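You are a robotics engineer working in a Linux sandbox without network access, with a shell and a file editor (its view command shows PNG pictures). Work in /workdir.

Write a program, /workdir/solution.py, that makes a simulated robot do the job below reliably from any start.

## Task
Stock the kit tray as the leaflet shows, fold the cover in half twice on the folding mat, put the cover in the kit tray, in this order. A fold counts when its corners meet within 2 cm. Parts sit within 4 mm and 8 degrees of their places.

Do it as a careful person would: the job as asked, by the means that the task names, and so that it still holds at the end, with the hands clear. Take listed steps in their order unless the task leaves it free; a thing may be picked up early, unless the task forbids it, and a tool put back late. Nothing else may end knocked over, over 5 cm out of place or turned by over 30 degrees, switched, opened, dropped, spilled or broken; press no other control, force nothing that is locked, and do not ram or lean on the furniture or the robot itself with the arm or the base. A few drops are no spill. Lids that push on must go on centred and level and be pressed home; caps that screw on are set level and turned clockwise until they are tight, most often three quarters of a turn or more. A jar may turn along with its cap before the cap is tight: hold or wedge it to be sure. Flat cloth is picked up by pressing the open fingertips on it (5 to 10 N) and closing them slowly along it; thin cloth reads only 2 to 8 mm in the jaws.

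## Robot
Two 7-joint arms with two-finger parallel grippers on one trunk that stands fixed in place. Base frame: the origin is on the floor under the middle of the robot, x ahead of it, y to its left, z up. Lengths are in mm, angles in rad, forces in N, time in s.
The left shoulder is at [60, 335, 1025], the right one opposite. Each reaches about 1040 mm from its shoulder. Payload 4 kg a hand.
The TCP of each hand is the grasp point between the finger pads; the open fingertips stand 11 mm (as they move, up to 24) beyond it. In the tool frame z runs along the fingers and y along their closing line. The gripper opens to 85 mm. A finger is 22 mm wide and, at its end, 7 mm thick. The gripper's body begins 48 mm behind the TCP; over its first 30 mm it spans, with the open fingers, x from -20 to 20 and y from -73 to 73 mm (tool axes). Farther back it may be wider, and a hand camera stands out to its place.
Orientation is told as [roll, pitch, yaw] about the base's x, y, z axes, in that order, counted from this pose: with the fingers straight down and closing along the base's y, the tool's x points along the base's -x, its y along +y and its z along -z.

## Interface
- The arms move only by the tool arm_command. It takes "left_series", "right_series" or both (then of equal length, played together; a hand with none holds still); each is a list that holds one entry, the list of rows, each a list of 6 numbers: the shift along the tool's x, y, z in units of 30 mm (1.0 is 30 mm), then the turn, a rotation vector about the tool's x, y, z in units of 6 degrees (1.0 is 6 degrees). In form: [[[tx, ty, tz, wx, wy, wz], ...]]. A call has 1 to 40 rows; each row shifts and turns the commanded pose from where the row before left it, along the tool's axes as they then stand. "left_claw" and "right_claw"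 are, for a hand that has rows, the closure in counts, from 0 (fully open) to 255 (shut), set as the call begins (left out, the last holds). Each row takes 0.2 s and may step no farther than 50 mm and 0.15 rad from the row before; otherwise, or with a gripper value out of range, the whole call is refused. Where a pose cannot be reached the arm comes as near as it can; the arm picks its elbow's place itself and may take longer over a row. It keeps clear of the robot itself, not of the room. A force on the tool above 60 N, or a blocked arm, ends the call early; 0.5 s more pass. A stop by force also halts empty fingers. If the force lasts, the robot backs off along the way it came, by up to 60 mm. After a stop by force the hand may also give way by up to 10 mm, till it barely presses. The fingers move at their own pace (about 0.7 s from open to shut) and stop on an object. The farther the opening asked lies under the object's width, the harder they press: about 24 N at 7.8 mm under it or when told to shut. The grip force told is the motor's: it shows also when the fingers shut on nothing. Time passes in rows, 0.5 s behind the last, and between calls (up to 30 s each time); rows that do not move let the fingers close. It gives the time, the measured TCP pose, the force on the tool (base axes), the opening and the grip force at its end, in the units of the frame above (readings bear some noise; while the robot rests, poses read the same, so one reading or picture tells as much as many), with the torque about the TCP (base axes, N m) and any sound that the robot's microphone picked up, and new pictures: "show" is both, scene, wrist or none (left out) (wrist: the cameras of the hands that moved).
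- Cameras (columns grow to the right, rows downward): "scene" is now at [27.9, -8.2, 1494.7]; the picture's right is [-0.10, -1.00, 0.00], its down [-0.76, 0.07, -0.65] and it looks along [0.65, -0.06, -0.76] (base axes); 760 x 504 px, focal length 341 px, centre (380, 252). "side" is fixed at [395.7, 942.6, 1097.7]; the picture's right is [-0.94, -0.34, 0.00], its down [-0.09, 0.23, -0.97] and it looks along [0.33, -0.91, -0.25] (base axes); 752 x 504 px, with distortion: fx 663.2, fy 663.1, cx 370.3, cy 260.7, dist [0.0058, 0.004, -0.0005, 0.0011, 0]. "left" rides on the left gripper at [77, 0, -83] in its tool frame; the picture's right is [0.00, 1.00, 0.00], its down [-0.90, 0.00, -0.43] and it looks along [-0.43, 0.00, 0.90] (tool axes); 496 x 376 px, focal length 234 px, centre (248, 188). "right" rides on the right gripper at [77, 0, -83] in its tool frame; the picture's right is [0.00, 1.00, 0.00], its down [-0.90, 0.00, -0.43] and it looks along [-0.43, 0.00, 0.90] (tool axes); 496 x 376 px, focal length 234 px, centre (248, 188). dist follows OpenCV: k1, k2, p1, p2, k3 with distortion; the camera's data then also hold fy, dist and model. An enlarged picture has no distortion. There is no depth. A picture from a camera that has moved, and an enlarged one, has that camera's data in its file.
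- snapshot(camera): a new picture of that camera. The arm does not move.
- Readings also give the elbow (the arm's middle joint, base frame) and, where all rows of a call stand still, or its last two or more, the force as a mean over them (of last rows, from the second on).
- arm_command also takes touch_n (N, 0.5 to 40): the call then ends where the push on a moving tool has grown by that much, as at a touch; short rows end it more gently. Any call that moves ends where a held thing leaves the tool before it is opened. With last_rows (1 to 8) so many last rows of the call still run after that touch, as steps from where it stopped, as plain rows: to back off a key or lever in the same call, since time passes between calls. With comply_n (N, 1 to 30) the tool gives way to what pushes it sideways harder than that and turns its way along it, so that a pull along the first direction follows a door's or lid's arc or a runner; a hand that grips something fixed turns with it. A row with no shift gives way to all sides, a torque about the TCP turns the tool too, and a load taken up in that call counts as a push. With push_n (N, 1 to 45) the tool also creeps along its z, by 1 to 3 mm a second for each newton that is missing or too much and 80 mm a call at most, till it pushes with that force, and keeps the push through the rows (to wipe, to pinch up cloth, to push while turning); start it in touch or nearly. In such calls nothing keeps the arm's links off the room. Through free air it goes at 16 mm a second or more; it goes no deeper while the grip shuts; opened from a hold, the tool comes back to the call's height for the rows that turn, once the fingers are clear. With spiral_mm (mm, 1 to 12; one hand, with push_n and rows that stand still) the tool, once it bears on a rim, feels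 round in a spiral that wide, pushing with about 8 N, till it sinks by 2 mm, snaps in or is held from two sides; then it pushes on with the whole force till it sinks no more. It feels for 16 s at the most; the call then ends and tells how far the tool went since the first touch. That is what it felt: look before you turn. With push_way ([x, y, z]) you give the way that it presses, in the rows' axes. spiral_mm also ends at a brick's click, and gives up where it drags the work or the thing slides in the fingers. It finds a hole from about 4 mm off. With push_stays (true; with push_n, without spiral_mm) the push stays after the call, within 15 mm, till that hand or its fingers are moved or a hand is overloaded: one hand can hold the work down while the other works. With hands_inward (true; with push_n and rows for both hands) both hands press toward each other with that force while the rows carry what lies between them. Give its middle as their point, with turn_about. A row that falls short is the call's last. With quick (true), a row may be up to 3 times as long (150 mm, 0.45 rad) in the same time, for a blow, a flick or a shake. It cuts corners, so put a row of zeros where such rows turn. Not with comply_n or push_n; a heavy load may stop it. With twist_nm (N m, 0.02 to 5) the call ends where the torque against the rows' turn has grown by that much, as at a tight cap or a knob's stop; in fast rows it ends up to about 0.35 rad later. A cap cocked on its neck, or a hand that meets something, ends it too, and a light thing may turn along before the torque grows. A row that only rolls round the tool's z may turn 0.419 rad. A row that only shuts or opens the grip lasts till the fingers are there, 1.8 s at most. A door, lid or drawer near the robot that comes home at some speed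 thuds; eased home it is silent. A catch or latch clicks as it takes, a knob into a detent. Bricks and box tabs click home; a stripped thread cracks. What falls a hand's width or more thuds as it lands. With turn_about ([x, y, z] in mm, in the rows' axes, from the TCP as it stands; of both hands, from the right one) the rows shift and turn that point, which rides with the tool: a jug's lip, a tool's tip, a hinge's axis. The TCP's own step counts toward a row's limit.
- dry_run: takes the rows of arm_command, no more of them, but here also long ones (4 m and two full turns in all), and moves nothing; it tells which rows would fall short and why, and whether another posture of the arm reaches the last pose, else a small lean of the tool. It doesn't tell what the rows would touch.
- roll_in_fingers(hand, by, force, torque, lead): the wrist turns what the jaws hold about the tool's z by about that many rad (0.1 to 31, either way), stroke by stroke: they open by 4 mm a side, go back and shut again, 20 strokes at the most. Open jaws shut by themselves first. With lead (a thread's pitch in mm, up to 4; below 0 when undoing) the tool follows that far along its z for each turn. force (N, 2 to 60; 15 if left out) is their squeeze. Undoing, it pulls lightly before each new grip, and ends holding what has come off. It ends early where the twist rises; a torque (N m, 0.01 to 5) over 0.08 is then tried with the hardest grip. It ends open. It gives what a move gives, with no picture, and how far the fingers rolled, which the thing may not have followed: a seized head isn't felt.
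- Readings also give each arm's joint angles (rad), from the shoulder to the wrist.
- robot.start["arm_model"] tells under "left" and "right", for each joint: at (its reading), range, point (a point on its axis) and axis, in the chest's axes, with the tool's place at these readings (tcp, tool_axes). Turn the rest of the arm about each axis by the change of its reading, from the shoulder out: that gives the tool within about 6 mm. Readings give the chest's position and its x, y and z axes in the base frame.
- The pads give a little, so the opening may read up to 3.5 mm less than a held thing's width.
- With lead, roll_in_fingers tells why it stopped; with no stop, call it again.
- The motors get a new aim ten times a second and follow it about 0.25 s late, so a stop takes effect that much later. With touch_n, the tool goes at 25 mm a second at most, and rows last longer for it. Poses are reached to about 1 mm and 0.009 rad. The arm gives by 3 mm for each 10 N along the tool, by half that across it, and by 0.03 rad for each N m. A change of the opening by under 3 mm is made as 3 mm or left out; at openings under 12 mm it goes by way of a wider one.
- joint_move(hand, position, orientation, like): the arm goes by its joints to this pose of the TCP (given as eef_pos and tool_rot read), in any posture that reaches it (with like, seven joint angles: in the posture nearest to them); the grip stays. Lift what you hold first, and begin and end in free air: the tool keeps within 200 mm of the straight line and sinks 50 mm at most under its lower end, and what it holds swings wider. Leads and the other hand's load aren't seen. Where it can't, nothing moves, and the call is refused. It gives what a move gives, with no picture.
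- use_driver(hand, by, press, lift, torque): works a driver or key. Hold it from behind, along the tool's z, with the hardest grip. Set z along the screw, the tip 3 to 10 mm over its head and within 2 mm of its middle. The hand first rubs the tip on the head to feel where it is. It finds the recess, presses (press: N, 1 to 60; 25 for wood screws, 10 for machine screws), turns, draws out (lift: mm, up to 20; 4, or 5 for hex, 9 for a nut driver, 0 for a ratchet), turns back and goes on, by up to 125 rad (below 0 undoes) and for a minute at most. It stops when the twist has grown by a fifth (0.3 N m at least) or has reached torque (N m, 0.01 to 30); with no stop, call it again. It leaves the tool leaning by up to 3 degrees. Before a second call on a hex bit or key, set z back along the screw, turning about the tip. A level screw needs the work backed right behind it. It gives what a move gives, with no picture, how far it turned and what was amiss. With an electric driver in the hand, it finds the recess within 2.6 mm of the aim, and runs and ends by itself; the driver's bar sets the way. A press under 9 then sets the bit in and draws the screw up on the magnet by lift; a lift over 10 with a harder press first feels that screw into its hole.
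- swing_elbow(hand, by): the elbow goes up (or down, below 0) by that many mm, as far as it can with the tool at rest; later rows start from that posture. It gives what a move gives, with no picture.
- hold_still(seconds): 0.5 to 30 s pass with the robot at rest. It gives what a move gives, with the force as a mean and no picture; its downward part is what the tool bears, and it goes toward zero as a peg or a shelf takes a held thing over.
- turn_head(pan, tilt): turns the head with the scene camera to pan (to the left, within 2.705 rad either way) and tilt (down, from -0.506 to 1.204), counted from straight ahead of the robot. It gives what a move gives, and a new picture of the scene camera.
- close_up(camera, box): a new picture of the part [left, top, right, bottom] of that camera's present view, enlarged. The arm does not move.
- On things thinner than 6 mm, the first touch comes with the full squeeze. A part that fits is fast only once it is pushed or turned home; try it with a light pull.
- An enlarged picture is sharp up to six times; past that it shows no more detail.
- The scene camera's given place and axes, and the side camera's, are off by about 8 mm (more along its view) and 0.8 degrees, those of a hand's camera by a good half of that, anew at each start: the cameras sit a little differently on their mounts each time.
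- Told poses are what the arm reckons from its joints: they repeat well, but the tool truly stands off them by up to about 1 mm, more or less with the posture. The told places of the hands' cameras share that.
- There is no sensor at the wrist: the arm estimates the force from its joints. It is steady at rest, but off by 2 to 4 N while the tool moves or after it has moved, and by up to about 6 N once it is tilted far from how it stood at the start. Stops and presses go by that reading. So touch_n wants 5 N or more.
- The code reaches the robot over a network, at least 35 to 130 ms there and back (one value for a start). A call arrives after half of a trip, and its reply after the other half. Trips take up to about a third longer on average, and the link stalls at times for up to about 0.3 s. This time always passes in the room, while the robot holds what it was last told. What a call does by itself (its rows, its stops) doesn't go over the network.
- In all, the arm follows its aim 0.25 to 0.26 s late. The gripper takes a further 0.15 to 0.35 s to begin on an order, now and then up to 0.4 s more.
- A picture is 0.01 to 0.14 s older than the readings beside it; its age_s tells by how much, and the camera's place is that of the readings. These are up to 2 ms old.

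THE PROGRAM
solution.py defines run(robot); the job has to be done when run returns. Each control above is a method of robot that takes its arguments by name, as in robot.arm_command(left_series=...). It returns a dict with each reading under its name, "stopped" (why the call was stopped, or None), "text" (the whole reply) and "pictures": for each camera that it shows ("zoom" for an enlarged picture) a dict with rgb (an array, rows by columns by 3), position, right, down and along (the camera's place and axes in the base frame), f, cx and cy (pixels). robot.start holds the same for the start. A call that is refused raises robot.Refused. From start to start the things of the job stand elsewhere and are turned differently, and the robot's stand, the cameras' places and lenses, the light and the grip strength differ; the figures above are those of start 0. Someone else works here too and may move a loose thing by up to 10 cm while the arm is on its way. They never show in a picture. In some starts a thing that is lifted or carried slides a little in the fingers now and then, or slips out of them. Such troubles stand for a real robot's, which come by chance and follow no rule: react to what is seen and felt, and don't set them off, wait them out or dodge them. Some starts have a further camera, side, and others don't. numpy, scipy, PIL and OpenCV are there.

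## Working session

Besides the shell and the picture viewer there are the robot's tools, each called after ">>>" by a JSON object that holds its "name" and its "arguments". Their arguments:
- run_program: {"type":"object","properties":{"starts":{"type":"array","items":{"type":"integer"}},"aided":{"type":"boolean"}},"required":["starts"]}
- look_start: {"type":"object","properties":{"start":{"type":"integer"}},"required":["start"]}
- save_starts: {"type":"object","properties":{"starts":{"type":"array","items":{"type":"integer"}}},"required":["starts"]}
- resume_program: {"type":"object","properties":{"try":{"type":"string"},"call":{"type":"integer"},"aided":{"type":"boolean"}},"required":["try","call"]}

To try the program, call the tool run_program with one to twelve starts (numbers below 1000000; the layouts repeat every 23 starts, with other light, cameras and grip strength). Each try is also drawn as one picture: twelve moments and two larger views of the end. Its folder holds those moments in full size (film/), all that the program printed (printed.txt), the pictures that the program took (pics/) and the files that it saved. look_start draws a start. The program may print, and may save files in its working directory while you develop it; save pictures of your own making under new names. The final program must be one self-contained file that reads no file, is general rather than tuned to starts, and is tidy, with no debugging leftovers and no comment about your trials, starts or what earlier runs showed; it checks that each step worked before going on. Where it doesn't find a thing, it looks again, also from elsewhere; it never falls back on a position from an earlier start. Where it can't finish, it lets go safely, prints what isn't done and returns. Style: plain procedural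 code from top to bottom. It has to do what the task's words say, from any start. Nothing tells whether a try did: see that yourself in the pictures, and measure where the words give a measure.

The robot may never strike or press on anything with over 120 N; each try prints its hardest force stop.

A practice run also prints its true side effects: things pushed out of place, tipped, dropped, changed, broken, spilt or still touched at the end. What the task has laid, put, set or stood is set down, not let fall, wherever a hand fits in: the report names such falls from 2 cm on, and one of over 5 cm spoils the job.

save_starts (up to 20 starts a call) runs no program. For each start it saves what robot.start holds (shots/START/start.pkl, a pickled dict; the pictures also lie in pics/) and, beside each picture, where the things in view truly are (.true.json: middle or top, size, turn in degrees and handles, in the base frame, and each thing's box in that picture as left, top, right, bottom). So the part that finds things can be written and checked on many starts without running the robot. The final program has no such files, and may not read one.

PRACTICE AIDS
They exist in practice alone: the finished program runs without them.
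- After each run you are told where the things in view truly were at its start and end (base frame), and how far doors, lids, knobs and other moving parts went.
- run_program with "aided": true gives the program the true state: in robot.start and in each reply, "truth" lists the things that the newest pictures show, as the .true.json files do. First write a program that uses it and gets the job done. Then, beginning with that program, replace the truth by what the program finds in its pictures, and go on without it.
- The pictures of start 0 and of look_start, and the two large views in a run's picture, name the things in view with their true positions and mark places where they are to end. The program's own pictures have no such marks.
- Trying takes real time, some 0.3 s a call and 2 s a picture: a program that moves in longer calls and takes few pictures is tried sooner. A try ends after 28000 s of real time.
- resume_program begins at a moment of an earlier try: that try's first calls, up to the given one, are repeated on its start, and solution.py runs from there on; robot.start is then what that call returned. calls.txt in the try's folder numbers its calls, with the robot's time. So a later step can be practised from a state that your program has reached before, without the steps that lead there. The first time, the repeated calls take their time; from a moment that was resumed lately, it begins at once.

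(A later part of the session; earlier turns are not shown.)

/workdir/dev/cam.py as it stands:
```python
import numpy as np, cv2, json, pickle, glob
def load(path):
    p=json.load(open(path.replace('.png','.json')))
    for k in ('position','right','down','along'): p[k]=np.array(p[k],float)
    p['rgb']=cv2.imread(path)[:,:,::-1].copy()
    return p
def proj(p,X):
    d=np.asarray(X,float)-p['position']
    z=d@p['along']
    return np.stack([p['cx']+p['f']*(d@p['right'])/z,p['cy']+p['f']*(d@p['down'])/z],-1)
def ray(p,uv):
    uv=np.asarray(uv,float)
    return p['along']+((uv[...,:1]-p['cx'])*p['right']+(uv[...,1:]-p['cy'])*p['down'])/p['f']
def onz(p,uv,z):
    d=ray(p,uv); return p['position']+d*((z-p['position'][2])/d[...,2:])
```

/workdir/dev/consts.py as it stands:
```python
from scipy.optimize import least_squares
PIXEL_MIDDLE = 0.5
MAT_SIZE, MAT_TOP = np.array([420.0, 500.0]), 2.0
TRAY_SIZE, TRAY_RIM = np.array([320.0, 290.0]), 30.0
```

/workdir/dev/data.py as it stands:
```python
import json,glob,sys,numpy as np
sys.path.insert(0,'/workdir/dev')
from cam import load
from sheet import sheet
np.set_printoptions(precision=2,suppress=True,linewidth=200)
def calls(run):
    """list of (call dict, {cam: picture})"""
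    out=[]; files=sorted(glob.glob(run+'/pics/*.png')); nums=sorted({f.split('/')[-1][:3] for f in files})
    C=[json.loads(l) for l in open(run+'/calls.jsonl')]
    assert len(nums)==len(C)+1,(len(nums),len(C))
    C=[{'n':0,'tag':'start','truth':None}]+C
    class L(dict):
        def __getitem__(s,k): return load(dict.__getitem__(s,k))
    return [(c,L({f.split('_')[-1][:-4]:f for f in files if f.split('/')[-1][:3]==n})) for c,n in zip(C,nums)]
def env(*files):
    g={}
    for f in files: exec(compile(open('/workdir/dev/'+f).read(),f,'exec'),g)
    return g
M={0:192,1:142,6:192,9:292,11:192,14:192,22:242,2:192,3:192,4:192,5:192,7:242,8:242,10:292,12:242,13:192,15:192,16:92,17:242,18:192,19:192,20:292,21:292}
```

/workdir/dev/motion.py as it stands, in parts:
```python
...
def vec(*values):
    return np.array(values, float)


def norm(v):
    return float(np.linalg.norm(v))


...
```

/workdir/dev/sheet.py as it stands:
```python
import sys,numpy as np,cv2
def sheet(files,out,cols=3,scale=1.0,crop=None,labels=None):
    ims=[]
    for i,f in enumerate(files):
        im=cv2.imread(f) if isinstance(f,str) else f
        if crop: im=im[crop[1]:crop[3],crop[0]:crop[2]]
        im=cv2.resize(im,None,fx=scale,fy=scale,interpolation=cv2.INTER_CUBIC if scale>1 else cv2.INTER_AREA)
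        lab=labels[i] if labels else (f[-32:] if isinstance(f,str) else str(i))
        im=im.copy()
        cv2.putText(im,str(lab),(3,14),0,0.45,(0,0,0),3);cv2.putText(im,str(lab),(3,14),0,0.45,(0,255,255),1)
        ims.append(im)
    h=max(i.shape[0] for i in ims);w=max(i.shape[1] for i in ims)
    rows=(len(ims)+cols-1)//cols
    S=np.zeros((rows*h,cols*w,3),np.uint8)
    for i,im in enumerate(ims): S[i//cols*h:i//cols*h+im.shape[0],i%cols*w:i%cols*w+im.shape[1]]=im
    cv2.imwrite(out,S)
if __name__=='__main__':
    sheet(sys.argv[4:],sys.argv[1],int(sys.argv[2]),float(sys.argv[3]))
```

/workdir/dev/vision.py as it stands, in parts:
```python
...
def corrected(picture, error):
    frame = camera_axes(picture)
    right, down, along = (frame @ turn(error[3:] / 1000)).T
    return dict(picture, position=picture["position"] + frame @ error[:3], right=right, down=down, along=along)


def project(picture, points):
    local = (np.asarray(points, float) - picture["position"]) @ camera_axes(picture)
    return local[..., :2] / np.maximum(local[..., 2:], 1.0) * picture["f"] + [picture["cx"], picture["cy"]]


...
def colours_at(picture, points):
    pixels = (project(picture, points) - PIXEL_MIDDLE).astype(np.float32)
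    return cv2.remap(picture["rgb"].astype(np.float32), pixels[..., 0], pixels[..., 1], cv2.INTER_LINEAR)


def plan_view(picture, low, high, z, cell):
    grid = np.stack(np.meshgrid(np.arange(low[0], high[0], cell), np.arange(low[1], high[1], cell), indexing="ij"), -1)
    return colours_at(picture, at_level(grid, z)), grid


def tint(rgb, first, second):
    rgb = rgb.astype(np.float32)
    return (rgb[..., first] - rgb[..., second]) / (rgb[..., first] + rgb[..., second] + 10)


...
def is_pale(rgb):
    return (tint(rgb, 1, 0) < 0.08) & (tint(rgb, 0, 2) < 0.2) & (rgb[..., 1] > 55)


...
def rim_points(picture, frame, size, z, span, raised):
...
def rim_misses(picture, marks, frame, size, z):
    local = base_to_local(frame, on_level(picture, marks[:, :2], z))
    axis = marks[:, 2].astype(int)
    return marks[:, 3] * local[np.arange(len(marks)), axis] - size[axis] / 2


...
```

```bash
cd /workdir; cat dev/dbg.py; cat dev/exp_common.py; cat dev/exp2.py; cat dev/exp3.py
```

```text
import time as _time, pickle as _pickle, json as _json
np.set_printoptions(precision=2, suppress=True, linewidth=220)
_D = {'n': 0, 'truth': {}}
def LOG(*a):
    with open('log.txt', 'a') as f: print(*a, file=f)
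def cover():
    return _D['truth'].get('cover')
class Spy:
    def __init__(s, robot):
        s._r = robot; s.start = robot.start; s.Refused = robot.Refused
        for t in robot.start.get('truth') or []: _D['truth'][t['name']] = t
    def __getattr__(s, name):
        def call(**kw):
            _D['n'] += 1
            r = getattr(s._r, name)(**kw)
            hs = [h for h in ('left', 'right') if h + '_series' in kw or kw.get('hand') == h]
            o = {k: (round(v, 2) if isinstance(v, float) else v) for k, v in kw.items() if not k.endswith('_series') and k != 'push_way'}
            n = [len(kw[k][0]) for k in kw if k.endswith('_series')][:1]
            LOG('#%d' % _D['n'], r.get('t', ''), name[:5], *n, *['%s=%s' % a for a in o.items()], *['|%s %s r%s F%s w%s e%d' % (h[0], r[h + '_eef_pos'], np.round(r[h + '_tool_rot'], 2).tolist(), r[h + '_force'], r[h + '_gripper_width'], r[h + '_elbow'][1]) for h in hs if h + '_eef_pos' in r])
            if hs:
                for l in r['text'].split('\n'):
                    if not l.startswith(('t:', 'left_', 'right_', 'chest', 'head', 'left joints', 'right joints')): LOG('   !', l)
            for t in r.get('truth') or []: _D['truth'][t['name']] = t
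            _D['all'] = r.get('truth')
            c = cover()
            if c and c['own_corners'] != _D.get('lastc'):
                _D['lastc'] = c['own_corners']
                LOG('      cover', np.array(c['own_corners']).astype(int).tolist(), c['lies_open'], c['top_z'])
            if r.get('pictures'):
                with open('calls.jsonl', 'a') as f:
                    print(_json.dumps({'n': _D['n'], 'cams': list(r['pictures']), 'truth': r.get('truth'), 'tag': _D.get('tag'), 'now': {k: v for k, v in {**now, **r}.items() if k.startswith(('left_', 'right_'))}}), file=f)
            return r
        return call
def TAG(*a):
    _D['tag'] = ' '.join(map(str, a)); LOG('==', *a)


def project(p, X):
    d = np.asarray(X, float) - p['position']
    z = d @ p['along']
    return np.stack([p['cx'] + p['f'] * (d @ p['right']) / z, p['cy'] + p['f'] * (d @ p['down']) / z], -1)
def zoom(robot, X):
    p = room['scene']
    uv = project(p, X)
    a, b = np.maximum(uv.min(0), 0), np.minimum(uv.max(0), p['rgb'].shape[1::-1])
    return robot.close_up(camera='scene', box=[int(a[0]), int(a[1]), int(b[0]), int(b[1])])['pictures']['zoom']
def look(robot):
    m = room['m']
    return zoom(robot, [[x, m + y, 742] for x in (480, 980) for y in (-350, 330)])
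def setup(robot):
    note(robot.start)
    room['arm_model'] = robot.start['arm_model']
    robot.snapshot(camera='scene')
    T = _D['truth']
    if 'folding mat' in T: room['m'] = T['folding mat']['top'][1]
    else: room['m'] = T['kit tray'].get('centre', T['kit tray'].get('top'))[1] + 540
    room['wall'] = room['m'] - 877
    room['scene'] = note(robot.turn_head(pan=float(np.arctan2(room['m'] - 30, 690)), tilt=0.83))['pictures']['scene']
def pinch_pose(hand, tip, outward, inset=10, width=40):
    best = None
    for off in (0, 0.2, -0.2, 0.4, -0.4, 0.6, -0.6, 0.8, -0.8, 1.1, -1.1, 1.4, -1.4):
        a = bearing(outward) + off
        g = np.r_[tip[:2] - outward * (inset + 8 * abs(off)), 742 + 24]
        yaw = yaw_for(hand, a)
        p = reaching(hand, g + 60 * UP, yaw, way=heading(a + np.pi / 2), most=0.8)
        if p is None: continue
        cost = abs(off) + 1.5 * norm(p[4:])
        if best is None or cost < best[0]:
            lean = norm(p[4:]); z = axes(p)[:, 2]
            p[:3] = np.r_[g[:2], 742 + 11 * np.sin(lean)] - z * tip_length(width)
            best = cost, p
    return best[1]
def pinch(robot, poses, width=40, force=7, show='wrist'):
    far = {h: p[3] for h, p in poses.items() if abs(p[3] - here(h)[3]) > 0.8}
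    if far: spin(robot, far)
    move(robot, {h: [shifted(p, z=max(60, min(here(h)[2] - p[2], 110))), shifted(p, z=60)] for h, p in poses.items()}, grip={h: width for h in poses})
    move(robot, {h: shifted(p, z=4) for h, p in poses.items()}, step=30)
    for h, p in poses.items():
        way = (axes(p).T @ -UP).tolist()
        stay(robot, [h], 2, push_n=force, push_way=way)
        stay(robot, [h], 4, grip={h: 0}, push_n=force, push_way=way, show=show)
def park(robot, hands=('left', 'right')):
    P = {'left': vec(430, 600, 1000, np.pi, 0, 0), 'right': vec(480, -300, 1000, -np.pi, 0, 0)}
    move(robot, {h: P[h] for h in hands})
def release(robot, hands, width=40):
    stay(robot, hands, 3, grip={h: width for h in hands})
    move(robot, {h: reaching(h, here(h)[:3] + 110 * UP, here(h)[3]) for h in hands})
def corners(): return np.array(cover()['own_corners'])
def R_(h, x, y, z, yaw, **k):
    p = reaching(h, vec(x, y, z), yaw, **k)
    assert p is not None, (h, x, y, z)
    return p


def run(robot):
    robot = Spy(robot); setup(robot); m = room['m']
    spin(robot, {'left': np.pi, 'right': -np.pi})
    park(robot); look(robot)
    C = corners(); mid = np.array(cover()['centre'])
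    k = np.argmax(np.linalg.norm((C - mid)[:, :2], axis=1))
    TAG('pinch A', k)
    pinch(robot, {'left': pinch_pose('left', C[k], unit((C[k] - mid)[:2]))})
    yaw = here('left')[3]
    y0 = min(m - 230, 20)
    move(robot, {'left': [R_('left', *(here('left')[:3] + 150 * UP), yaw), R_('left', 620, y0 + 60, 1290, np.pi)]}, rest=5)
    TAG('lay')
    move(robot, {'left': [R_('left', 620, y0 - 10, 1250, np.pi), R_('left', 620, y0 + 150, 1130, np.pi), R_('left', 620, y0 + 380, 920, np.pi), R_('left', 620, y0 + 520, 800, np.pi)]}, step=35)
    look(robot)
    C = corners(); c = C[(k + 2) % 4]
    TAG('pinch C')
    pinch(robot, {'right': pinch_pose('right', c, unit((c - here('left')[:3])[:2]))})
    yc = (here('left')[1] + here('right')[1]) / 2
    yl, yr = here('left')[3], here('right')[3]
    def both(x, z, half, yl, yr): return R_('left', x, yc + half, z, yl), R_('right', x, yc - half, z, yr)
    def carry(W, **kw): move(robot, {'left': [w[0] for w in W], 'right': [w[1] for w in W]}, **kw)
    TAG('diagonal')
    carry([both(640, 900, 205, yl, yr), both(780, 1060, 215, np.pi, -np.pi)], rest=4)
    zoom(robot, [[780, yc + y, z] for y in (-280, 280) for z in (1100, 740)])
    carry([both(800, 1010, 215, np.pi, -np.pi), both(700, 900, 215, np.pi, -np.pi), both(600, 810, 215, np.pi, -np.pi), both(560, 780, 215, np.pi, -np.pi)], step=30)
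    release(robot, ['left', 'right'])
    park(robot); look(robot)
    C = corners()
    j = min(((k + 1) % 4, (k + 3) % 4), key=lambda j: C[j][1])
    TAG('pinch A and', j)
    a, b, c = C[k][:2], C[j][:2], C[(k + 2) % 4][:2]
    pinch(robot, {'left': pinch_pose('left', a, unit(unit(a - b) + unit(a - c))), 'right': pinch_pose('right', b, unit(unit(b - a) + unit(b - c)))})
    yl, yr = here('left')[3], here('right')[3]
    move(robot, {h: R_(h, *(here(h)[:3] + 100 * UP), here(h)[3]) for h in ('left', 'right')})
    yc = m - 30
    TAG('edge')
    carry([both(720, 1100, 170, yl, yr), both(820, 1100, 178, yl, yr)], rest=4)
    zoom(robot, [[820, yc + y, z] for y in (-280, 280) for z in (1140, 740)])
    carry([both(850, 1060, 178, yl, yr), both(740, 940, 178, yl, yr), both(620, 830, 178, yl, yr), both(550, 778, 178, yl, yr)], step=30)
    release(robot, ['left', 'right'])
    park(robot); look(robot)
    print('calls', _D['n'])


def run(robot):
    robot = Spy(robot); setup(robot); m = room['m']
    T = [t for t in _D['all'] or []]
    room['scene'] = note(robot.turn_head(pan=float(np.arctan2(m - 270, 690)), tilt=0.85))['pictures']['scene']
    T = list(_D['all'])
    TAG('cal')
    spin(robot, {'left': np.pi / 2, 'right': -np.pi / 2})
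    move(robot, {'left': R_('left', 660, m + 60, 1000, np.pi / 2), 'right': R_('right', 560, m - 480, 1020, -np.pi / 2)}, show='wrist')
    spin(robot, {'left': np.pi, 'right': -np.pi})
    move(robot, {'left': R_('left', 620, m + 80, 1000, np.pi, least=0.35), 'right': R_('right', 600, m - 330, 980, -np.pi, least=0.2)}, show='wrist')
    move(robot, {'left': vec(430, 600, 1000, np.pi, 0, 0), 'right': R_('right', 620, m - 300, 950, -1.5 * np.pi)}, show='wrist')
    TAG('survey')
    move(robot, {'right': vec(600, m - 540, 1020, -np.pi, 0.35, 0)}, show='wrist')
    look(robot)
    TAG('pegs')
    move(robot, {'right': vec(620, m - 530, 900, -np.pi, 0.2, 0)}, show='wrist')
    robot.close_up(camera='right', box=[80, 60, 416, 260])
    for t in T:
        if t['name'] in ('thread spool', 'webbing coil', 'piping reel', 'tack box') and t['centre'][1] > m - 760:
            TAG('hover', t['name'])
            x, y, z = t['centre']
            move(robot, {'right': R_('right', x, y, 870, -np.pi)}, show='wrist')
```

```bash
cd /workdir; ls runs/007_start0/pics | head -60; python3 - <<'E'
import sys; sys.path.insert(0,'dev')
from data import *
C=calls('runs/007_start0')
for c,P in C: print(c['n'],c['tag'],list(P), c.get('now',{}).get('right_eef_pos'))
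print(json.dumps(C[2][0]['truth'],indent=0)[:3000].replace('\n',''))
E
python3 dev/sheet.py view/a.png 3 1.0 $(ls runs/007_start0/pics/*_right.png | tail -12)
```

```text
000_left.json
000_left.png
000_right.json
000_right.png
000_scene.json
000_scene.png
000_side.json
000_side.png
001_scene.json
001_scene.png
002_scene.json
002_scene.png
003_scene.json
003_scene.png
005_left.json
005_left.png
005_right.json
005_right.png
008_left.json
008_left.png
008_right.json
008_right.png
009_left.json
009_left.png
009_right.json
009_right.png
011_right.json
011_right.png
012_zoom.json
012_zoom.png
013_right.json
013_right.png
014_zoom.json
014_zoom.png
015_right.json
015_right.png
017_right.json
017_right.png
018_right.json
018_right.png
019_right.json
019_right.png
021_right.json
021_right.png
0 start ['left', 'right', 'scene', 'side'] None
1 None ['scene'] [453.0, -301.3, 1047.4]
2 None ['scene'] [453.0, -301.3, 1047.4]
3 None ['scene'] [453.0, -301.3, 1047.4]
5 cal ['left', 'right'] [560.4, -287.3, 1020.3]
7 cal ['left', 'right'] [599.6, -137.0, 979.9]
8 cal ['left', 'right'] [619.3, -107.9, 950.5]
9 survey ['right'] [600.4, -347.8, 1020.1]
10 survey ['zoom'] [600.4, -347.8, 1020.1]
11 pegs ['right'] [621.0, -338.1, 899.8]
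12 pegs ['zoom'] [621.0, -338.1, 899.8]
13 hover thread spool ['right'] [546.2, -352.7, 870.1]
14 hover webbing coil ['right'] [676.2, -125.0, 869.9]
15 hover piping reel ['right'] [574.8, -136.9, 868.6]
16 hover webbing coil ['right'] [546.1, -473.4, 871.2]
17 hover piping reel ['right'] [549.5, -231.8, 869.6]
[{"name": "thread spool","centre": [547.0,-353.0,773.0],"size": [38.0,36.0,66.0],"yaw": 141.0,"tilt": 0,"foot_top_z": [740.0,806.0]},{"name": "webbing coil","centre": [675.0,-124.0,752.0],"size": [52.0,49.0,24.0],"yaw": -157.0,"tilt": 0,"foot_top_z": [740.0,764.0]},{"name": "piping reel","centre": [575.0,-138.0,752.0],"size": [52.0,49.0,25.0],"yaw": -118.0,"tilt": 0,"foot_top_z": [740.0,765.0]},{"name": "webbing coil","centre": [545.0,-474.0,752.0],"size": [52.0,49.0,24.0],"yaw": -28.0,"tilt": 0,"foot_top_z": [740.0,764.0]},{"name": "piping reel","centre": [551.0,-230.0,752.0],"size": [52.0,49.0,25.0],"yaw": 92.0,"tilt": 0,"foot_top_z": [740.0,765.0]},{"name": "tack box","centre": [592.0,-597.0,762.0],"size": [30.0,70.0,45.0],"yaw": 103.0,"tilt": 0,"foot_top_z": [740.0,785.0]},{"name": "cover","centre": [692.0,199.0,764.0],"corners": [[626.0,341.0,748.0],[568.0,246.0,755.0],[699.0,84.0,743.0],[777.0,159.0,771.0]],"top_z": 803.0,"own_corners": [[776.0,234.0,743.0],[728.0,108.0,743.0],[747.0,175.0,790.0],[626.0,341.0,748.0]],"lies_open": 0.23},{"name": "kit tray","top": [818.0,-348.0,744.0],"size": [282.0,232.0],"yaw": -90.0},{"name": "kit tray","centre": [778.0,-348.0,765.0],"size": [290.0,320.0,50.0],"yaw": -90.0,"tilt": 0,"foot_top_z": [740.0,790.0]}]
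```

View /workdir/view/a.png

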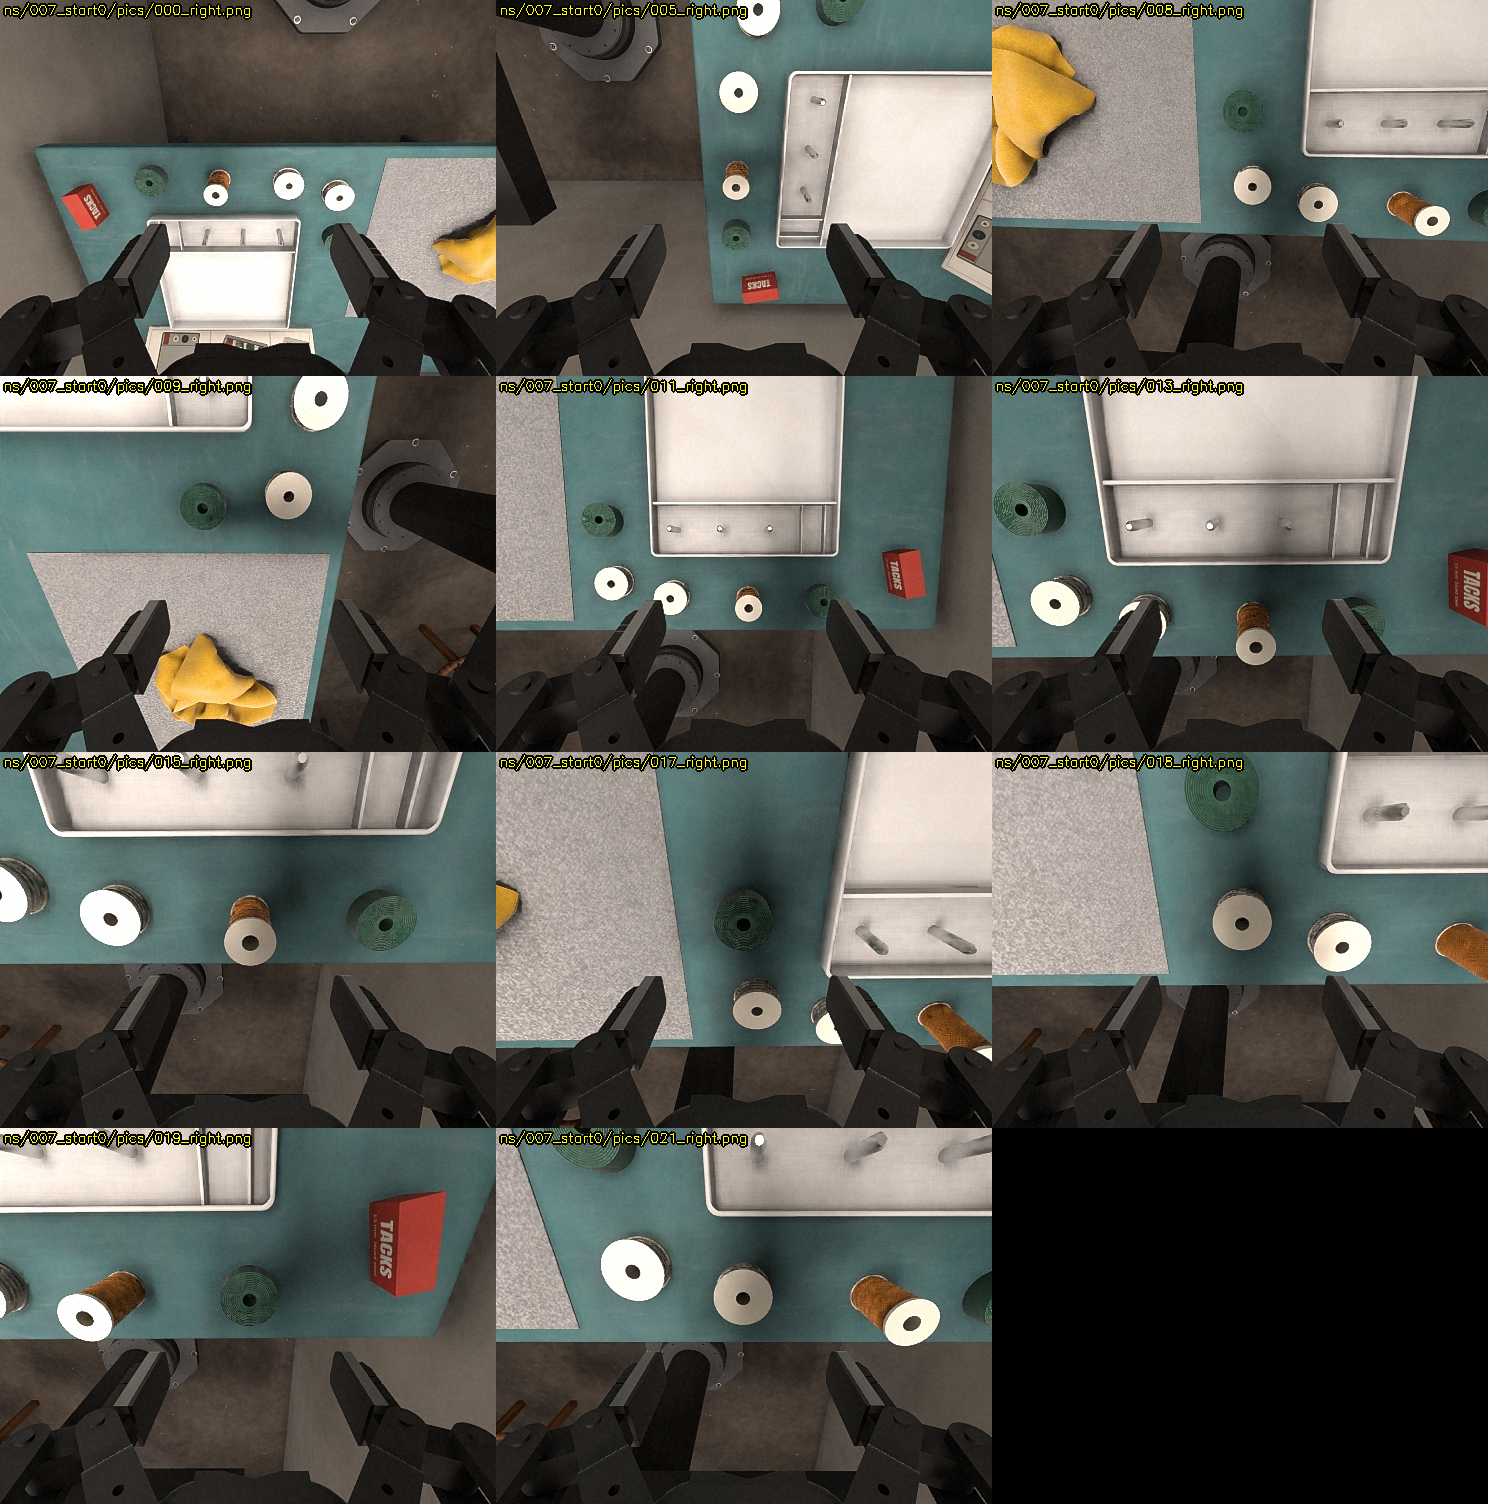

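```bash
cd /workdir; python3 - <<'E'
import sys; sys.path.insert(0,'dev')
from data import *
import cv2
for s in range(23):
    T=[]
    for f in glob.glob(f'shots/{s}/**/*.true.json',recursive=True):
        t=json.load(open(f)); t=t if isinstance(t,list) else t.get('things',t)
        for a in t:
            if a['name'] in('thread spool','webbing coil','piping reel','tack box'):
                k=(a['name'],tuple(a['centre']),a['yaw'])
                if k not in T: T.append(k)
    m=M.get(s)
    print(s,m,' '.join('%s(%d,%d%s)'%(n.split()[1][:2],c[0],c[1]-m,',%d'%y if n=='tack box' else '') for n,c,y in sorted(T)))
E
ls runs/007_start0 runs/007_start0/film; ls shots/0 shots/0/*; python3 dev/sheet.py view/a.png 2 1.0 runs/007_start0/pics/000_side.png runs/007_start0/pics/002_scene.png $(ls runs/007_start0/film/* | sed -n '8p;10p')
```

```text
0 192 re(551,-422) re(575,-330) bo(592,-789,103) sp(547,-545) co(545,-666) co(675,-316)
1 142 re(558,-491) re(560,-356) bo(632,-772,128) sp(567,-575) co(526,-741) co(657,-338)
2 192 re(550,-337) re(554,-454) bo(650,-750,-150) sp(536,-527) co(544,-618) co(626,-318)
3 192 re(541,-433) re(715,-336) bo(635,-806,100) sp(541,-550) co(523,-299) co(568,-646)
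4 192 re(557,-378) re(667,-335) bo(597,-795,-168) sp(567,-568) co(543,-269) co(544,-669)
5 192 re(550,-465) re(569,-367) bo(535,-631,150) sp(564,-549) co(586,-747) co(645,-275)
6 192 re(564,-394) re(719,-337) bo(615,-814,85) sp(571,-472) co(546,-264) co(565,-585)
7 242 re(559,-432) re(730,-294) bo(526,-675,-82) sp(624,-777) co(547,-324) co(549,-811)
8 242 re(553,-436) re(670,-321) bo(560,-685,119) sp(565,-521) co(562,-347) co(578,-778)
9 292 re(550,-305) re(573,-476) bo(629,-734,-70) sp(617,-809) co(538,-590) co(641,-318)
10 292 re(531,-776) re(531,-296) bo(620,-735,-69) sp(640,-332) co(559,-619) co(567,-511)
11 192 re(559,-459) re(588,-339) bo(578,-756,-10) sp(510,-318) co(564,-641) co(669,-315)
12 242 re(552,-473) re(688,-317) bo(565,-736,-70) sp(537,-600) co(527,-300) co(567,-384)
13 192 re(531,-505) re(612,-348) bo(526,-796,-178) sp(628,-780) co(551,-693) co(688,-279)
14 192 re(550,-391) re(553,-538) bo(560,-651,141) sp(564,-293) co(639,-315) co(698,-771)
15 192 re(541,-431) re(604,-341) bo(729,-785,-108) sp(631,-266) co(561,-534) co(722,-334)
16 92 re(558,-412) re(752,-304) bo(570,-770,-79) sp(566,-540) co(543,-304) co(565,-620)
17 242 re(491,-392) re(561,-524) bo(557,-622,46) sp(703,-339) co(552,-299) co(617,-755)
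18 192 re(552,-380) re(636,-338) bo(583,-761,6) sp(522,-809) co(539,-610) co(572,-510)
19 192 re(567,-469) re(646,-319) bo(631,-797,-105) sp(532,-548) co(549,-315) co(556,-639)
20 292 re(531,-614) re(668,-331) bo(530,-794,-10) sp(569,-700) co(547,-343) co(703,-788)
21 292 re(534,-513) re(565,-434) bo(603,-742,177) sp(607,-826) co(557,-597) co(640,-315)
22 242 re(546,-399) re(665,-328) bo(566,-680,15) sp(567,-517) co(551,-275) co(634,-786)
runs/007_start0:
calls.jsonl
calls.txt
film
film.png
log.txt
pics
printed.txt
solution.py

runs/007_start0/film:
00_0s.png
01_0s.png
02_0s.png
03_1s.png
04_3s.png
05_9s.png
06_9s.png
07_14s.png
08_20s.png
09_28s.png
10_28s.png
11_30s.png
shots/0/start.pkl

shots/0:
pics
start.pkl

shots/0/pics:
000_left.json
000_left.png
000_left.true.json
000_right.json
000_right.png
000_right.true.json
000_scene.json
000_scene.png
000_scene.true.json
000_side.json
000_side.png
000_side.true.json
```

View /workdir/view/a.png

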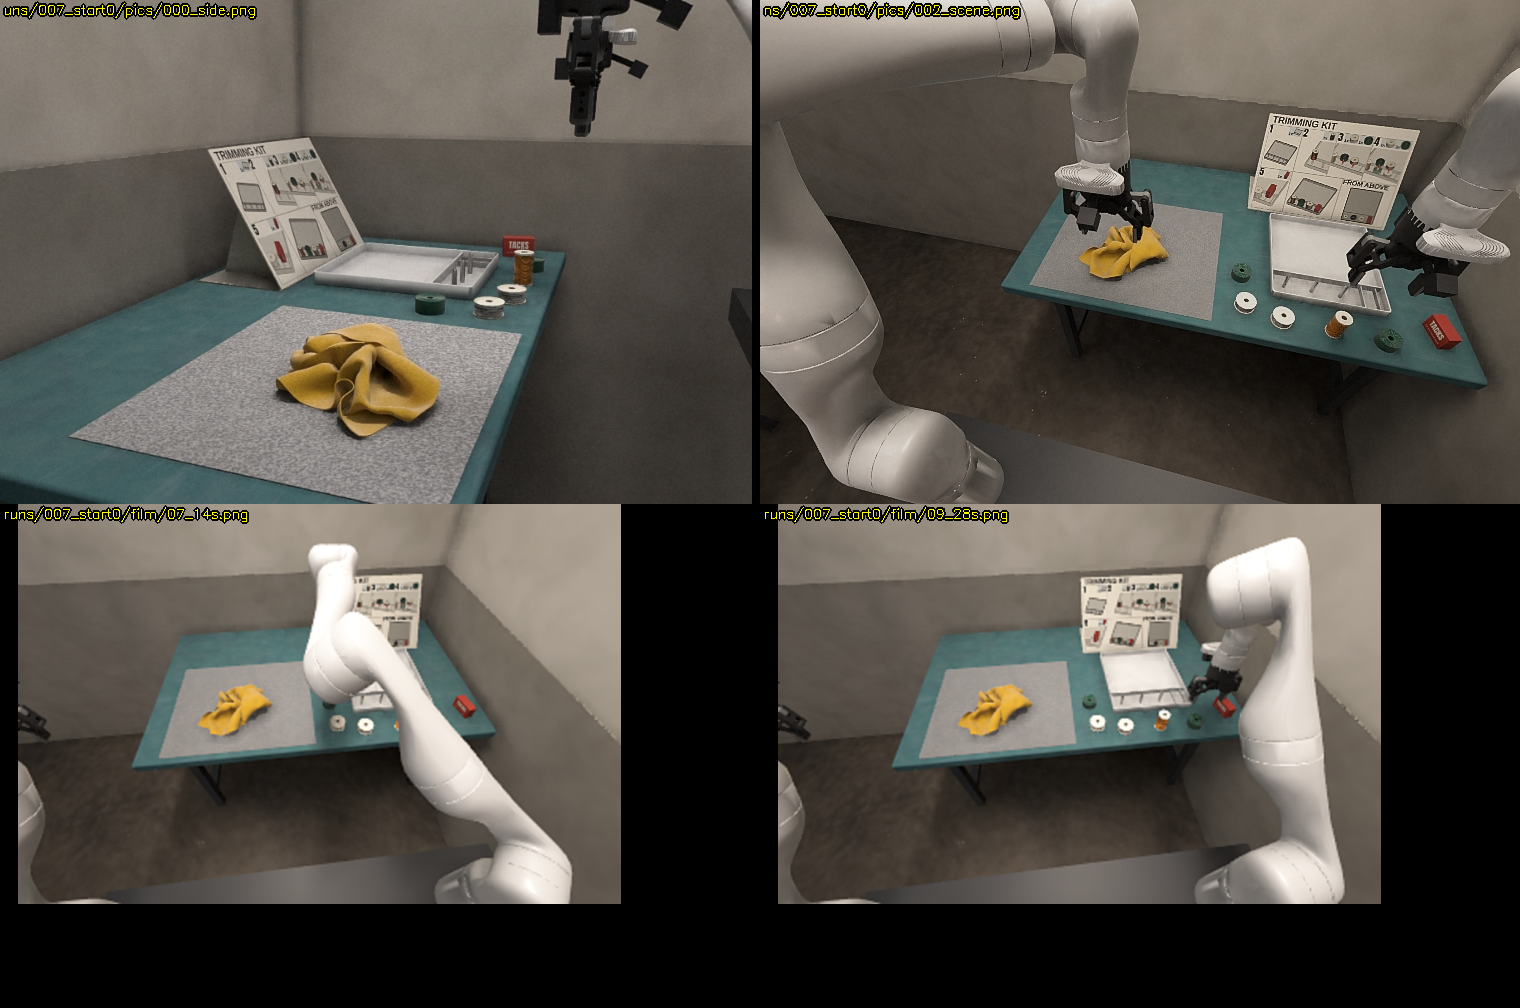

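```bash
cd /workdir; cat > dev/t_col.py <<'E'
from data import *
g=env('motion.py','consts.py','vision.py'); globals().update({k:v for k,v in g.items() if not k.startswith('__')})
E=__import__('pickle').load(open('dev/E007.pkl','rb'))
for s in (0,1,6,9,11,14,22):
    C=calls(f'runs/007_start{s}'); T=C[3][0]['truth']; m=M[s]
    for cc,P in C:
        if cc['tag'] not in('survey','hover webbing coil') or 'right' not in P: continue
        p=corrected(P['right'],E[s]['right'])
        def col(pts):
            pts=np.array(pts,float); uv=project(p,pts); ok=(uv>0).all(1)&(uv<[496,225]).all(1)
            if ok.sum()<5: return '-'
            c=np.median(colours_at(p,pts[ok][None])[0],0); return '%d(%.2f,%.2f)'%(c[1],(c[0]-c[1])/(c[0]+c[1]),(c[2]-c[1])/(c[2]+c[1]))
        ring=lambda c,r,z:[[c[0]+r*np.cos(a),c[1]+r*np.sin(a),z] for a in np.arange(0,6.28,0.3)]
        o=['tray',col(ring([800,m-540],50,744))]
        for t in T:
            if t['name']=='webbing coil': o+=['coil',col(ring(t['centre'],15,764)),'h',col(ring(t['centre'],2,764)),'tab',col(ring(t['centre'],45,740))]
            if t['name']=='tack box': o+=['box',col(ring(t['centre'],12,785))]
        print(s,cc['tag'][:3],*o)
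E
python3 dev/t_col.py
```

```text
0 sur tray 231(0.03,-0.02) coil 97(-0.14,-0.09) h 6(-0.52,-0.26) tab 121(-0.14,-0.01) coil 63(-0.18,-0.10) h 22(-0.15,-0.17) tab 68(-0.11,-0.01) box 66(0.45,-0.10)
0 hov tray - coil 40(-0.20,-0.13) h 1(-0.35,-0.34) tab 60(-0.16,-0.02) coil - h - tab - box -
0 hov tray - coil - h - tab - coil 65(-0.16,-0.10) h 15(-0.11,-0.07) tab 87(-0.14,-0.01) box 60(0.46,-0.12)
1 sur tray 226(-0.03,0.01) coil 93(-0.23,-0.06) h 7(-0.53,-0.23) tab 113(-0.22,0.04) coil - h - tab 99(-0.21,0.02) box 68(0.39,-0.05)
1 hov tray - coil 32(-0.30,-0.08) h 1(-0.33,-0.07) tab 54(-0.23,0.03) coil - h - tab - box -
1 hov tray - coil - h - tab - coil 72(-0.26,-0.06) h 15(-0.23,0.00) tab 92(-0.18,0.03) box 69(0.39,-0.05)
6 sur tray 201(0.02,-0.03) coil 76(-0.15,-0.12) h - tab 103(-0.16,-0.03) coil 52(-0.21,-0.14) h 18(-0.16,-0.07) tab 52(-0.17,-0.04) box 58(0.46,-0.11)
6 hov tray - coil 42(-0.18,-0.13) h 0(-0.26,-0.60) tab 68(-0.15,-0.04) coil - h - tab - box -
6 hov tray - coil - h - tab - coil 67(-0.15,-0.10) h 7(-0.41,-0.09) tab 75(-0.14,-0.02) box -
9 sur tray 235(-0.00,0.01) coil 99(-0.18,-0.06) h 5(-0.69,-0.16) tab 121(-0.17,0.02) coil 49(-0.25,-0.08) h - tab 73(-0.18,0.03) box 77(0.40,-0.06)
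9 hov tray - coil 60(-0.17,-0.06) h 5(-0.25,-0.14) tab 77(-0.19,0.01) coil - h - tab - box -
9 hov tray - coil - h - tab - coil 63(-0.20,-0.08) h 10(-0.18,-0.10) tab 87(-0.19,0.02) box 79(0.41,-0.07)
11 sur tray 220(0.00,-0.00) coil 91(-0.17,-0.07) h 6(-0.84,-0.35) tab 111(-0.17,0.01) coil 54(-0.22,-0.09) h 17(-0.23,-0.06) tab 61(-0.15,0.03) box 70(0.42,-0.07)
11 hov tray - coil 45(-0.20,-0.09) h 3(-0.32,-0.34) tab 65(-0.19,0.01) coil - h - tab - box -
11 hov tray - coil - h - tab - coil 53(-0.17,-0.08) h 9(-0.24,-0.10) tab 71(-0.16,0.01) box 58(0.44,-0.07)
14 sur tray 247(0.00,-0.03) coil 113(-0.15,-0.11) h 10(-0.65,-0.40) tab 137(-0.16,-0.03) coil 92(-0.17,-0.11) h 40(-0.15,-0.14) tab 104(-0.15,-0.03) box 55(0.43,-0.10)
14 hov tray - coil 41(-0.19,-0.14) h 4(-0.19,-0.28) tab 63(-0.17,-0.04) coil - h - tab - box -
22 sur tray 243(0.01,-0.01) coil 107(-0.13,-0.07) h - tab 121(-0.15,-0.01) coil 89(-0.18,-0.09) h 36(-0.19,-0.10) tab 104(-0.17,-0.00) box 68(0.40,-0.10)
22 hov tray - coil 64(-0.18,-0.10) h 6(-0.13,-0.18) tab 93(-0.16,-0.01) coil - h - tab - box -
```

```bash
cd /workdir; cat > dev/parts.py <<'E'


def is_webbing(rgb):
    return (tint(rgb, 1, 0) > 0.08) & (tint(rgb, 1, 2) > 0.035)


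def is_red(rgb):
    return (tint(rgb, 0, 1) > 0.27) & (tint(rgb, 1, 2) < 0.2)


def ring_mean(image, cell, inner, outer):
    steps = np.arange(-int(outer / cell), int(outer / cell) + 1) * cell
    radius = np.hypot(*np.meshgrid(steps, steps))
    ring = np.float32((radius >= inner) & (radius <= outer))
    return cv2.filter2D(np.float32(image), -1, ring / ring.sum())


def round_scores(picture, kind, low, high, z, cell=2.0):
    radius = PARTS[kind][0]
    view, grid = plan_view(picture, low, high, z, cell)
    face = is_webbing(view) if kind == "coil" else is_pale(view)
    dark = 1 - ring_mean(view[..., 1], cell, 0, 4) / (ring_mean(view[..., 1], cell, 9, 14) + 1)
    filled = ring_mean(face, cell, 9, radius - 2)
    return np.clip(dark / 0.6, 0, 1) * filled ** 2 * (1 - 0.7 * ring_mean(face, cell, radius + 2, radius + 6)), grid


def hole_centre(picture, guess):
    centre = np.array(guess, float)
    offsets = np.stack(np.meshgrid(*[np.arange(-14, 14.1, 0.4)] * 2, [0.0], indexing="ij"), -1)[:, :, 0]
    radius = np.linalg.norm(offsets, axis=-1)
    for _ in range(4):
        light = colours_at(picture, centre + offsets)[..., 1]
        face, hole = np.median(light[(radius > 10) & (radius < 14)]), np.percentile(light[radius < 7], 35)
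        weight = np.clip(((face - light) / max(face - hole, 1) - 0.35) / 0.3, 0, 1) * (radius < 10)
        centre = centre + (offsets * weight[..., None]).sum((0, 1)) / max(weight.sum(), 1)
    size = np.sqrt(weight.sum() / np.pi) * 0.4
    spread = np.sqrt(2 * (radius ** 2 * weight).sum() / max(weight.sum(), 1))
    return centre if hole < 0.6 * face and 4.3 < size < 7.8 and spread < 1.12 * size else None
E
cat >> dev/consts.py <<'E'
PARTS = {"spool": (18.5, 66.0), "coil": (25.0, 24.0), "reel": (25.0, 25.0), "box": (38.0, 45.0)}
E
cat > dev/t_ba.py <<'E'
from data import *
import pickle
g=env('motion.py','consts.py','vision.py','parts.py'); globals().update({k:v for k,v in g.items() if not k.startswith('__')})
E=pickle.load(open('dev/E007.pkl','rb')); out={}
for s in (0,1,6,9,11,14,22):
    C=calls(f'runs/007_start{s}'); T=[t for t in C[3][0]['truth'] if t['name'].split()[-1] in('spool','coil','reel')]; m=M[s]
    pics=[P['right'] for cc,P in C if 'right' in P]
    obs=[]
    for p in pics:
        q=corrected(p,E[s]['right'])
        for i,t in enumerate(T):
            c=np.r_[t['centre'][:2],t['foot_top_z'][1]]; uv=project(q,c)
            if not(12<uv[0]<484 and 12<uv[1]<(215 if abs(uv[0]-248)>60 else 320)): continue
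            h=hole_centre(q,c)
            if h is not None: obs.append((p,i,project(q,h)))
    for free in (0,1):
        def res(x):
            return np.r_[np.concatenate([project(corrected(p,x[:6]),np.r_[x[7+2*i:9+2*i],T[i]['foot_top_z'][1]+x[6]])-uv for p,i,uv in obs]),x[:6]/[3,3,3,5,5,5]*0.2,x[6]*(0.01 if free else 10)]
        x0=np.r_[np.zeros(7),np.ravel([t['centre'][:2] for t in T])]
        r=least_squares(res,x0,loss='soft_l1',f_scale=0.5)
        print(s,len(obs),r.x[:7],'rms %.2f'%np.sqrt(np.mean(r.fun**2)),np.round(r.x[7:]-x0[7:],1))
        if not free: out[s]=r.x[:6]
    print('   old',E[s]['right'])
pickle.dump(out,open('dev/BA007.pkl','wb'))
E
python3 dev/t_ba.py
```

```text
0 30 [-1.02  1.26 -3.53 -5.01 -1.3   4.45  0.  ] rms 0.49 [ 0.3 -0.9 -0.8 -0.5 -0.4 -0.7 -0.4 -0.5 -0.3 -1. ]
0 30 [-0.94  3.02 -5.58 -2.42 -1.68  5.2   2.44] rms 0.48 [ 0.  -0.8 -1.  -0.6 -0.5 -0.7 -0.7 -0.5 -0.5 -1. ]
   old [-2.33  3.45 -4.49 -0.42  0.28  6.96]
1 33 [ 0.82  1.29 -8.93 -2.29 -0.01 -2.14  0.  ] rms 0.21 [-0.7 -1.1 -1.3 -0.1 -1.2 -0.8 -1.7 -0.7 -1.  -1. ]
1 33 [ 0.81  1.57 -9.26 -1.9  -0.02 -2.08  0.4 ] rms 0.21 [-0.8 -1.1 -1.3 -0.1 -1.2 -0.8 -1.8 -0.6 -1.  -1. ]
   old [  0.07   2.07 -10.96  -1.52   2.05   2.07]
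6 37 [ -0.01  -2.77 -11.12   6.54  -1.93   2.18  -0.  ] rms 0.36 [-0.6  0.2 -0.9 -0.2 -1.2  0.8 -0.4  0.5 -1.7  1.2]
6 37 [ -0.02  -3.1  -10.67   6.13  -1.83   2.15  -0.54] rms 0.36 [-0.5  0.2 -0.8 -0.2 -1.1  0.8 -0.4  0.5 -1.6  1.2]
   old [  0.48  -1.38 -18.5    4.32  -3.42  11.41]
9 29 [ 1.06 -0.51 -4.67  6.32  4.4   3.38  0.  ] rms 0.15 [-1.4 -0.7 -1.4 -0.4 -1.6 -0.4 -1.2 -0.5 -1.6 -0.8]
9 29 [ 1.03  0.48 -5.87  7.74  4.39  3.73  1.43] rms 0.13 [-1.6 -0.5 -1.5 -0.4 -1.6 -0.4 -1.3 -0.5 -1.7 -0.8]
   old [ 1.61 -0.82 -7.52  3.33  3.23  6.04]
11 34 [-4.25  6.72 -4.66  5.87  2.61  1.14 -0.  ] rms 0.22 [ 0.8 -0.2  0.8 -0.6  0.8 -0.6  0.9 -0.1  0.9 -0.6]
11 34 [-4.25  6.67 -4.6   5.81  2.62  1.13 -0.07] rms 0.22 [ 0.8 -0.2  0.8 -0.6  0.8 -0.6  0.9 -0.1  0.9 -0.6]
   old [-4.84  8.75 -6.03  9.69  4.04  1.5 ]
14 27 [  2.59   2.1    7.14  -0.57 -10.06   5.68  -0.  ] rms 0.69 [-0.6  0.  -0.9  1.4 -0.2  0.6 -1.9 -1.  -1.2 -0. ]
14 27 [ 2.54  1.11  8.4  -1.97 -9.92  5.42 -1.5 ] rms 0.69 [-0.6  0.1 -0.8  1.5 -0.1  0.6 -1.5 -1.1 -1.  -0.1]
   old [  3.7    3.14   7.4    3.26 -12.72  10.82]
22 31 [-2.25 -6.41 -3.05  8.83  0.19 -0.01  0.  ] rms 0.44 [ 0.8 -1.3  1.4 -2.3  1.4 -1.3  0.3 -0.4  0.7 -1.5]
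22 31 [-2.27 -5.4  -4.31 10.21  0.07  0.19  1.54] rms 0.44 [ 0.6 -1.2  1.4 -2.3  1.3 -1.2  0.1 -0.4  0.6 -1.5]
   old [-4.8  -2.82 -5.58 14.83  6.37 -3.32]
```

```bash
cd /workdir; cat > dev/t_tray.py <<'E'
from data import *
import pickle
g=env('motion.py','consts.py','vision.py','parts.py'); globals().update({k:v for k,v in g.items() if not k.startswith('__')})
E=pickle.load(open('dev/BA007.pkl','rb')); ims=[]
for s in (0,1,6,9,11,14,22):
    C=calls(f'runs/007_start{s}'); m=M[s]
    pics=[corrected(P['right'],E[s]) for cc,P in C if 'right' in P]
    tray=vec(778,m-540,0)
    marks=[(p,rim_points(p,tray,TRAY_SIZE,770,9,True)) for p in pics]
    def res(x): return np.concatenate([rim_misses(p,k,x[:3],x[3:5],x[5]) for p,k in marks])
    r=least_squares(res,np.r_[tray,TRAY_SIZE,770],loss='soft_l1',f_scale=0.5)
    print(s,r.x-np.r_[tray,0,0,0],len(r.fun),'%.2f'%np.median(abs(r.fun)))
    print('    ',[ ' '.join('%d%s:%.1f'%(a,'+' if b>0 else '-',np.median(rim_misses(p,k[(k[:,2]==a)&(k[:,3]==b)],tray,TRAY_SIZE,770))) for a in(0,1) for b in (-1,1) if ((k[:,2]==a)&(k[:,3]==b)).sum()>4) for p,k in marks])
    z=[corrected(P['zoom'],E[s]) for cc,P in C if cc['tag']=='pegs' and 'zoom' in P][0]
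    if s in(0,9,11):
      for lev in (790,770,760):
        v,gr=plan_view(z,(608,m-540-160),(712,m-540+160),lev,0.25); v=np.uint8(np.clip(v,0,255))[::-1,::-1,::-1].copy()
        px=lambda x,y:(int((160-y)*4),int((712-x)*4))
        for y in (105,35,-35): cv2.circle(v,px(660,y),18,(0,0,255),1)
        for y in (-105-16.5,-105+16.5): cv2.line(v,px(630,y),px(650,y),(0,0,255),1)
        for x in (622,698): cv2.line(v,px(x,-100),px(x,-110),(0,0,255),1)
        if s==9: ims.append(v)
sheet(ims,'view/a.png',1,1.0)
E
python3 dev/t_tray.py
```

```text
0 [ -935.35    -0.25    -0.   -1550.27   290.76   766.91] 518 0.52
     ['1-:0.8 1+:-0.9', '1-:0.7 1+:-0.8', '0-:-1.1', '', '0-:0.4 1-:-0.1 1+:-2.3', '0-:-1.1 1-:-3.7 1+:-0.3', '0-:0.6 1-:-2.8 1+:-4.1', '0-:-2.2', '0-:-0.3', '0-:0.5 1-:-0.7', '0-:0.2']
1 [ -1.4   -0.7    0.   319.16 289.58 766.95] 551 0.13
     ['1-:-0.9 1+:-1.3', '0+:-5.1 1-:-1.9 1+:-0.9', '0-:0.4', '', '0-:0.8 1-:-0.9 1+:-2.4', '0-:0.1 1-:-1.5 1+:-2.8', '0-:0.7 1-:-1.3', '0-:-0.9', '0-:0.9', '', '0-:0.6 1+:-2.0']
6 [  1.84   1.05   0.   325.58 290.05 767.17] 554 0.26
     ['1-:-1.6 1+:0.6', '1-:-3.0 1+:1.3', '0-:0.7', '0-:1.7', '0-:1.0 1-:-2.1 1+:-0.4', '0-:0.0 1-:-3.4 1+:-0.6', '0-:-0.3 1+:0.7', '0-:0.4', '0-:0.8', '0-:0.5 1-:-2.9', '0-:-1.7']
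9 [ -1.3   -0.41   0.   319.23 290.01 767.33] 522 0.13
     ['1-:-0.5 1+:-1.2', '1-:-1.6 1+:-0.4', '0-:0.6', '0-:1.3', '0-:0.7 1-:-1.0 1+:-1.5', '0-:0.2 1-:-1.4 1+:-2.3', '0-:-0.7', '0-:0.7', '', '0-:0.6 1+:-1.8', '0-:-0.3']
11 [ 19.8    0.07   0.   358.31 290.17 767.34] 534 0.20
     ['1-:-1.1 1+:-0.0', '1-:-0.8 1+:0.1', '0-:-0.9', '', '0-:-0.3 1-:-1.2 1+:-1.1', '0-:-1.5 1-:-2.4 1+:-1.6', '', '0-:-2.3', '0-:-1.5', '0-:-1.0 1-:-1.5', '0-:-1.0 1+:-1.0', '0-:-1.2']
14 [ 33.3   -0.31  -0.   389.23 292.62 767.19] 527 0.53
     ['1-:0.6 1+:0.6', '1-:0.7 1+:1.2', '0-:1.3', '', '0-:2.3 1-:-0.2 1+:-1.5', '0-:0.5 1-:-1.2 1+:-0.4', '0-:0.0', '0-:-1.1', '0-:1.7', '0-:0.7 1+:0.3', '0-:0.8 1-:0.0']
22 [  3.27  -1.05  -0.   325.14 289.86 767.13] 567 0.46
     ['1-:1.4 1+:-2.4', '1-:-0.9 1+:-1.1', '0-:-0.2', '0-:-0.2', '0-:-1.1 1-:-0.2 1+:-2.1', '0-:-2.4 1-:-1.7 1+:-1.6', '0-:-0.8 1-:-3.1 1+:-3.5', '0-:-1.6', '0-:-3.3', '0-:-1.0 1+:-1.1', '0-:-0.8 1-:0.1']
```

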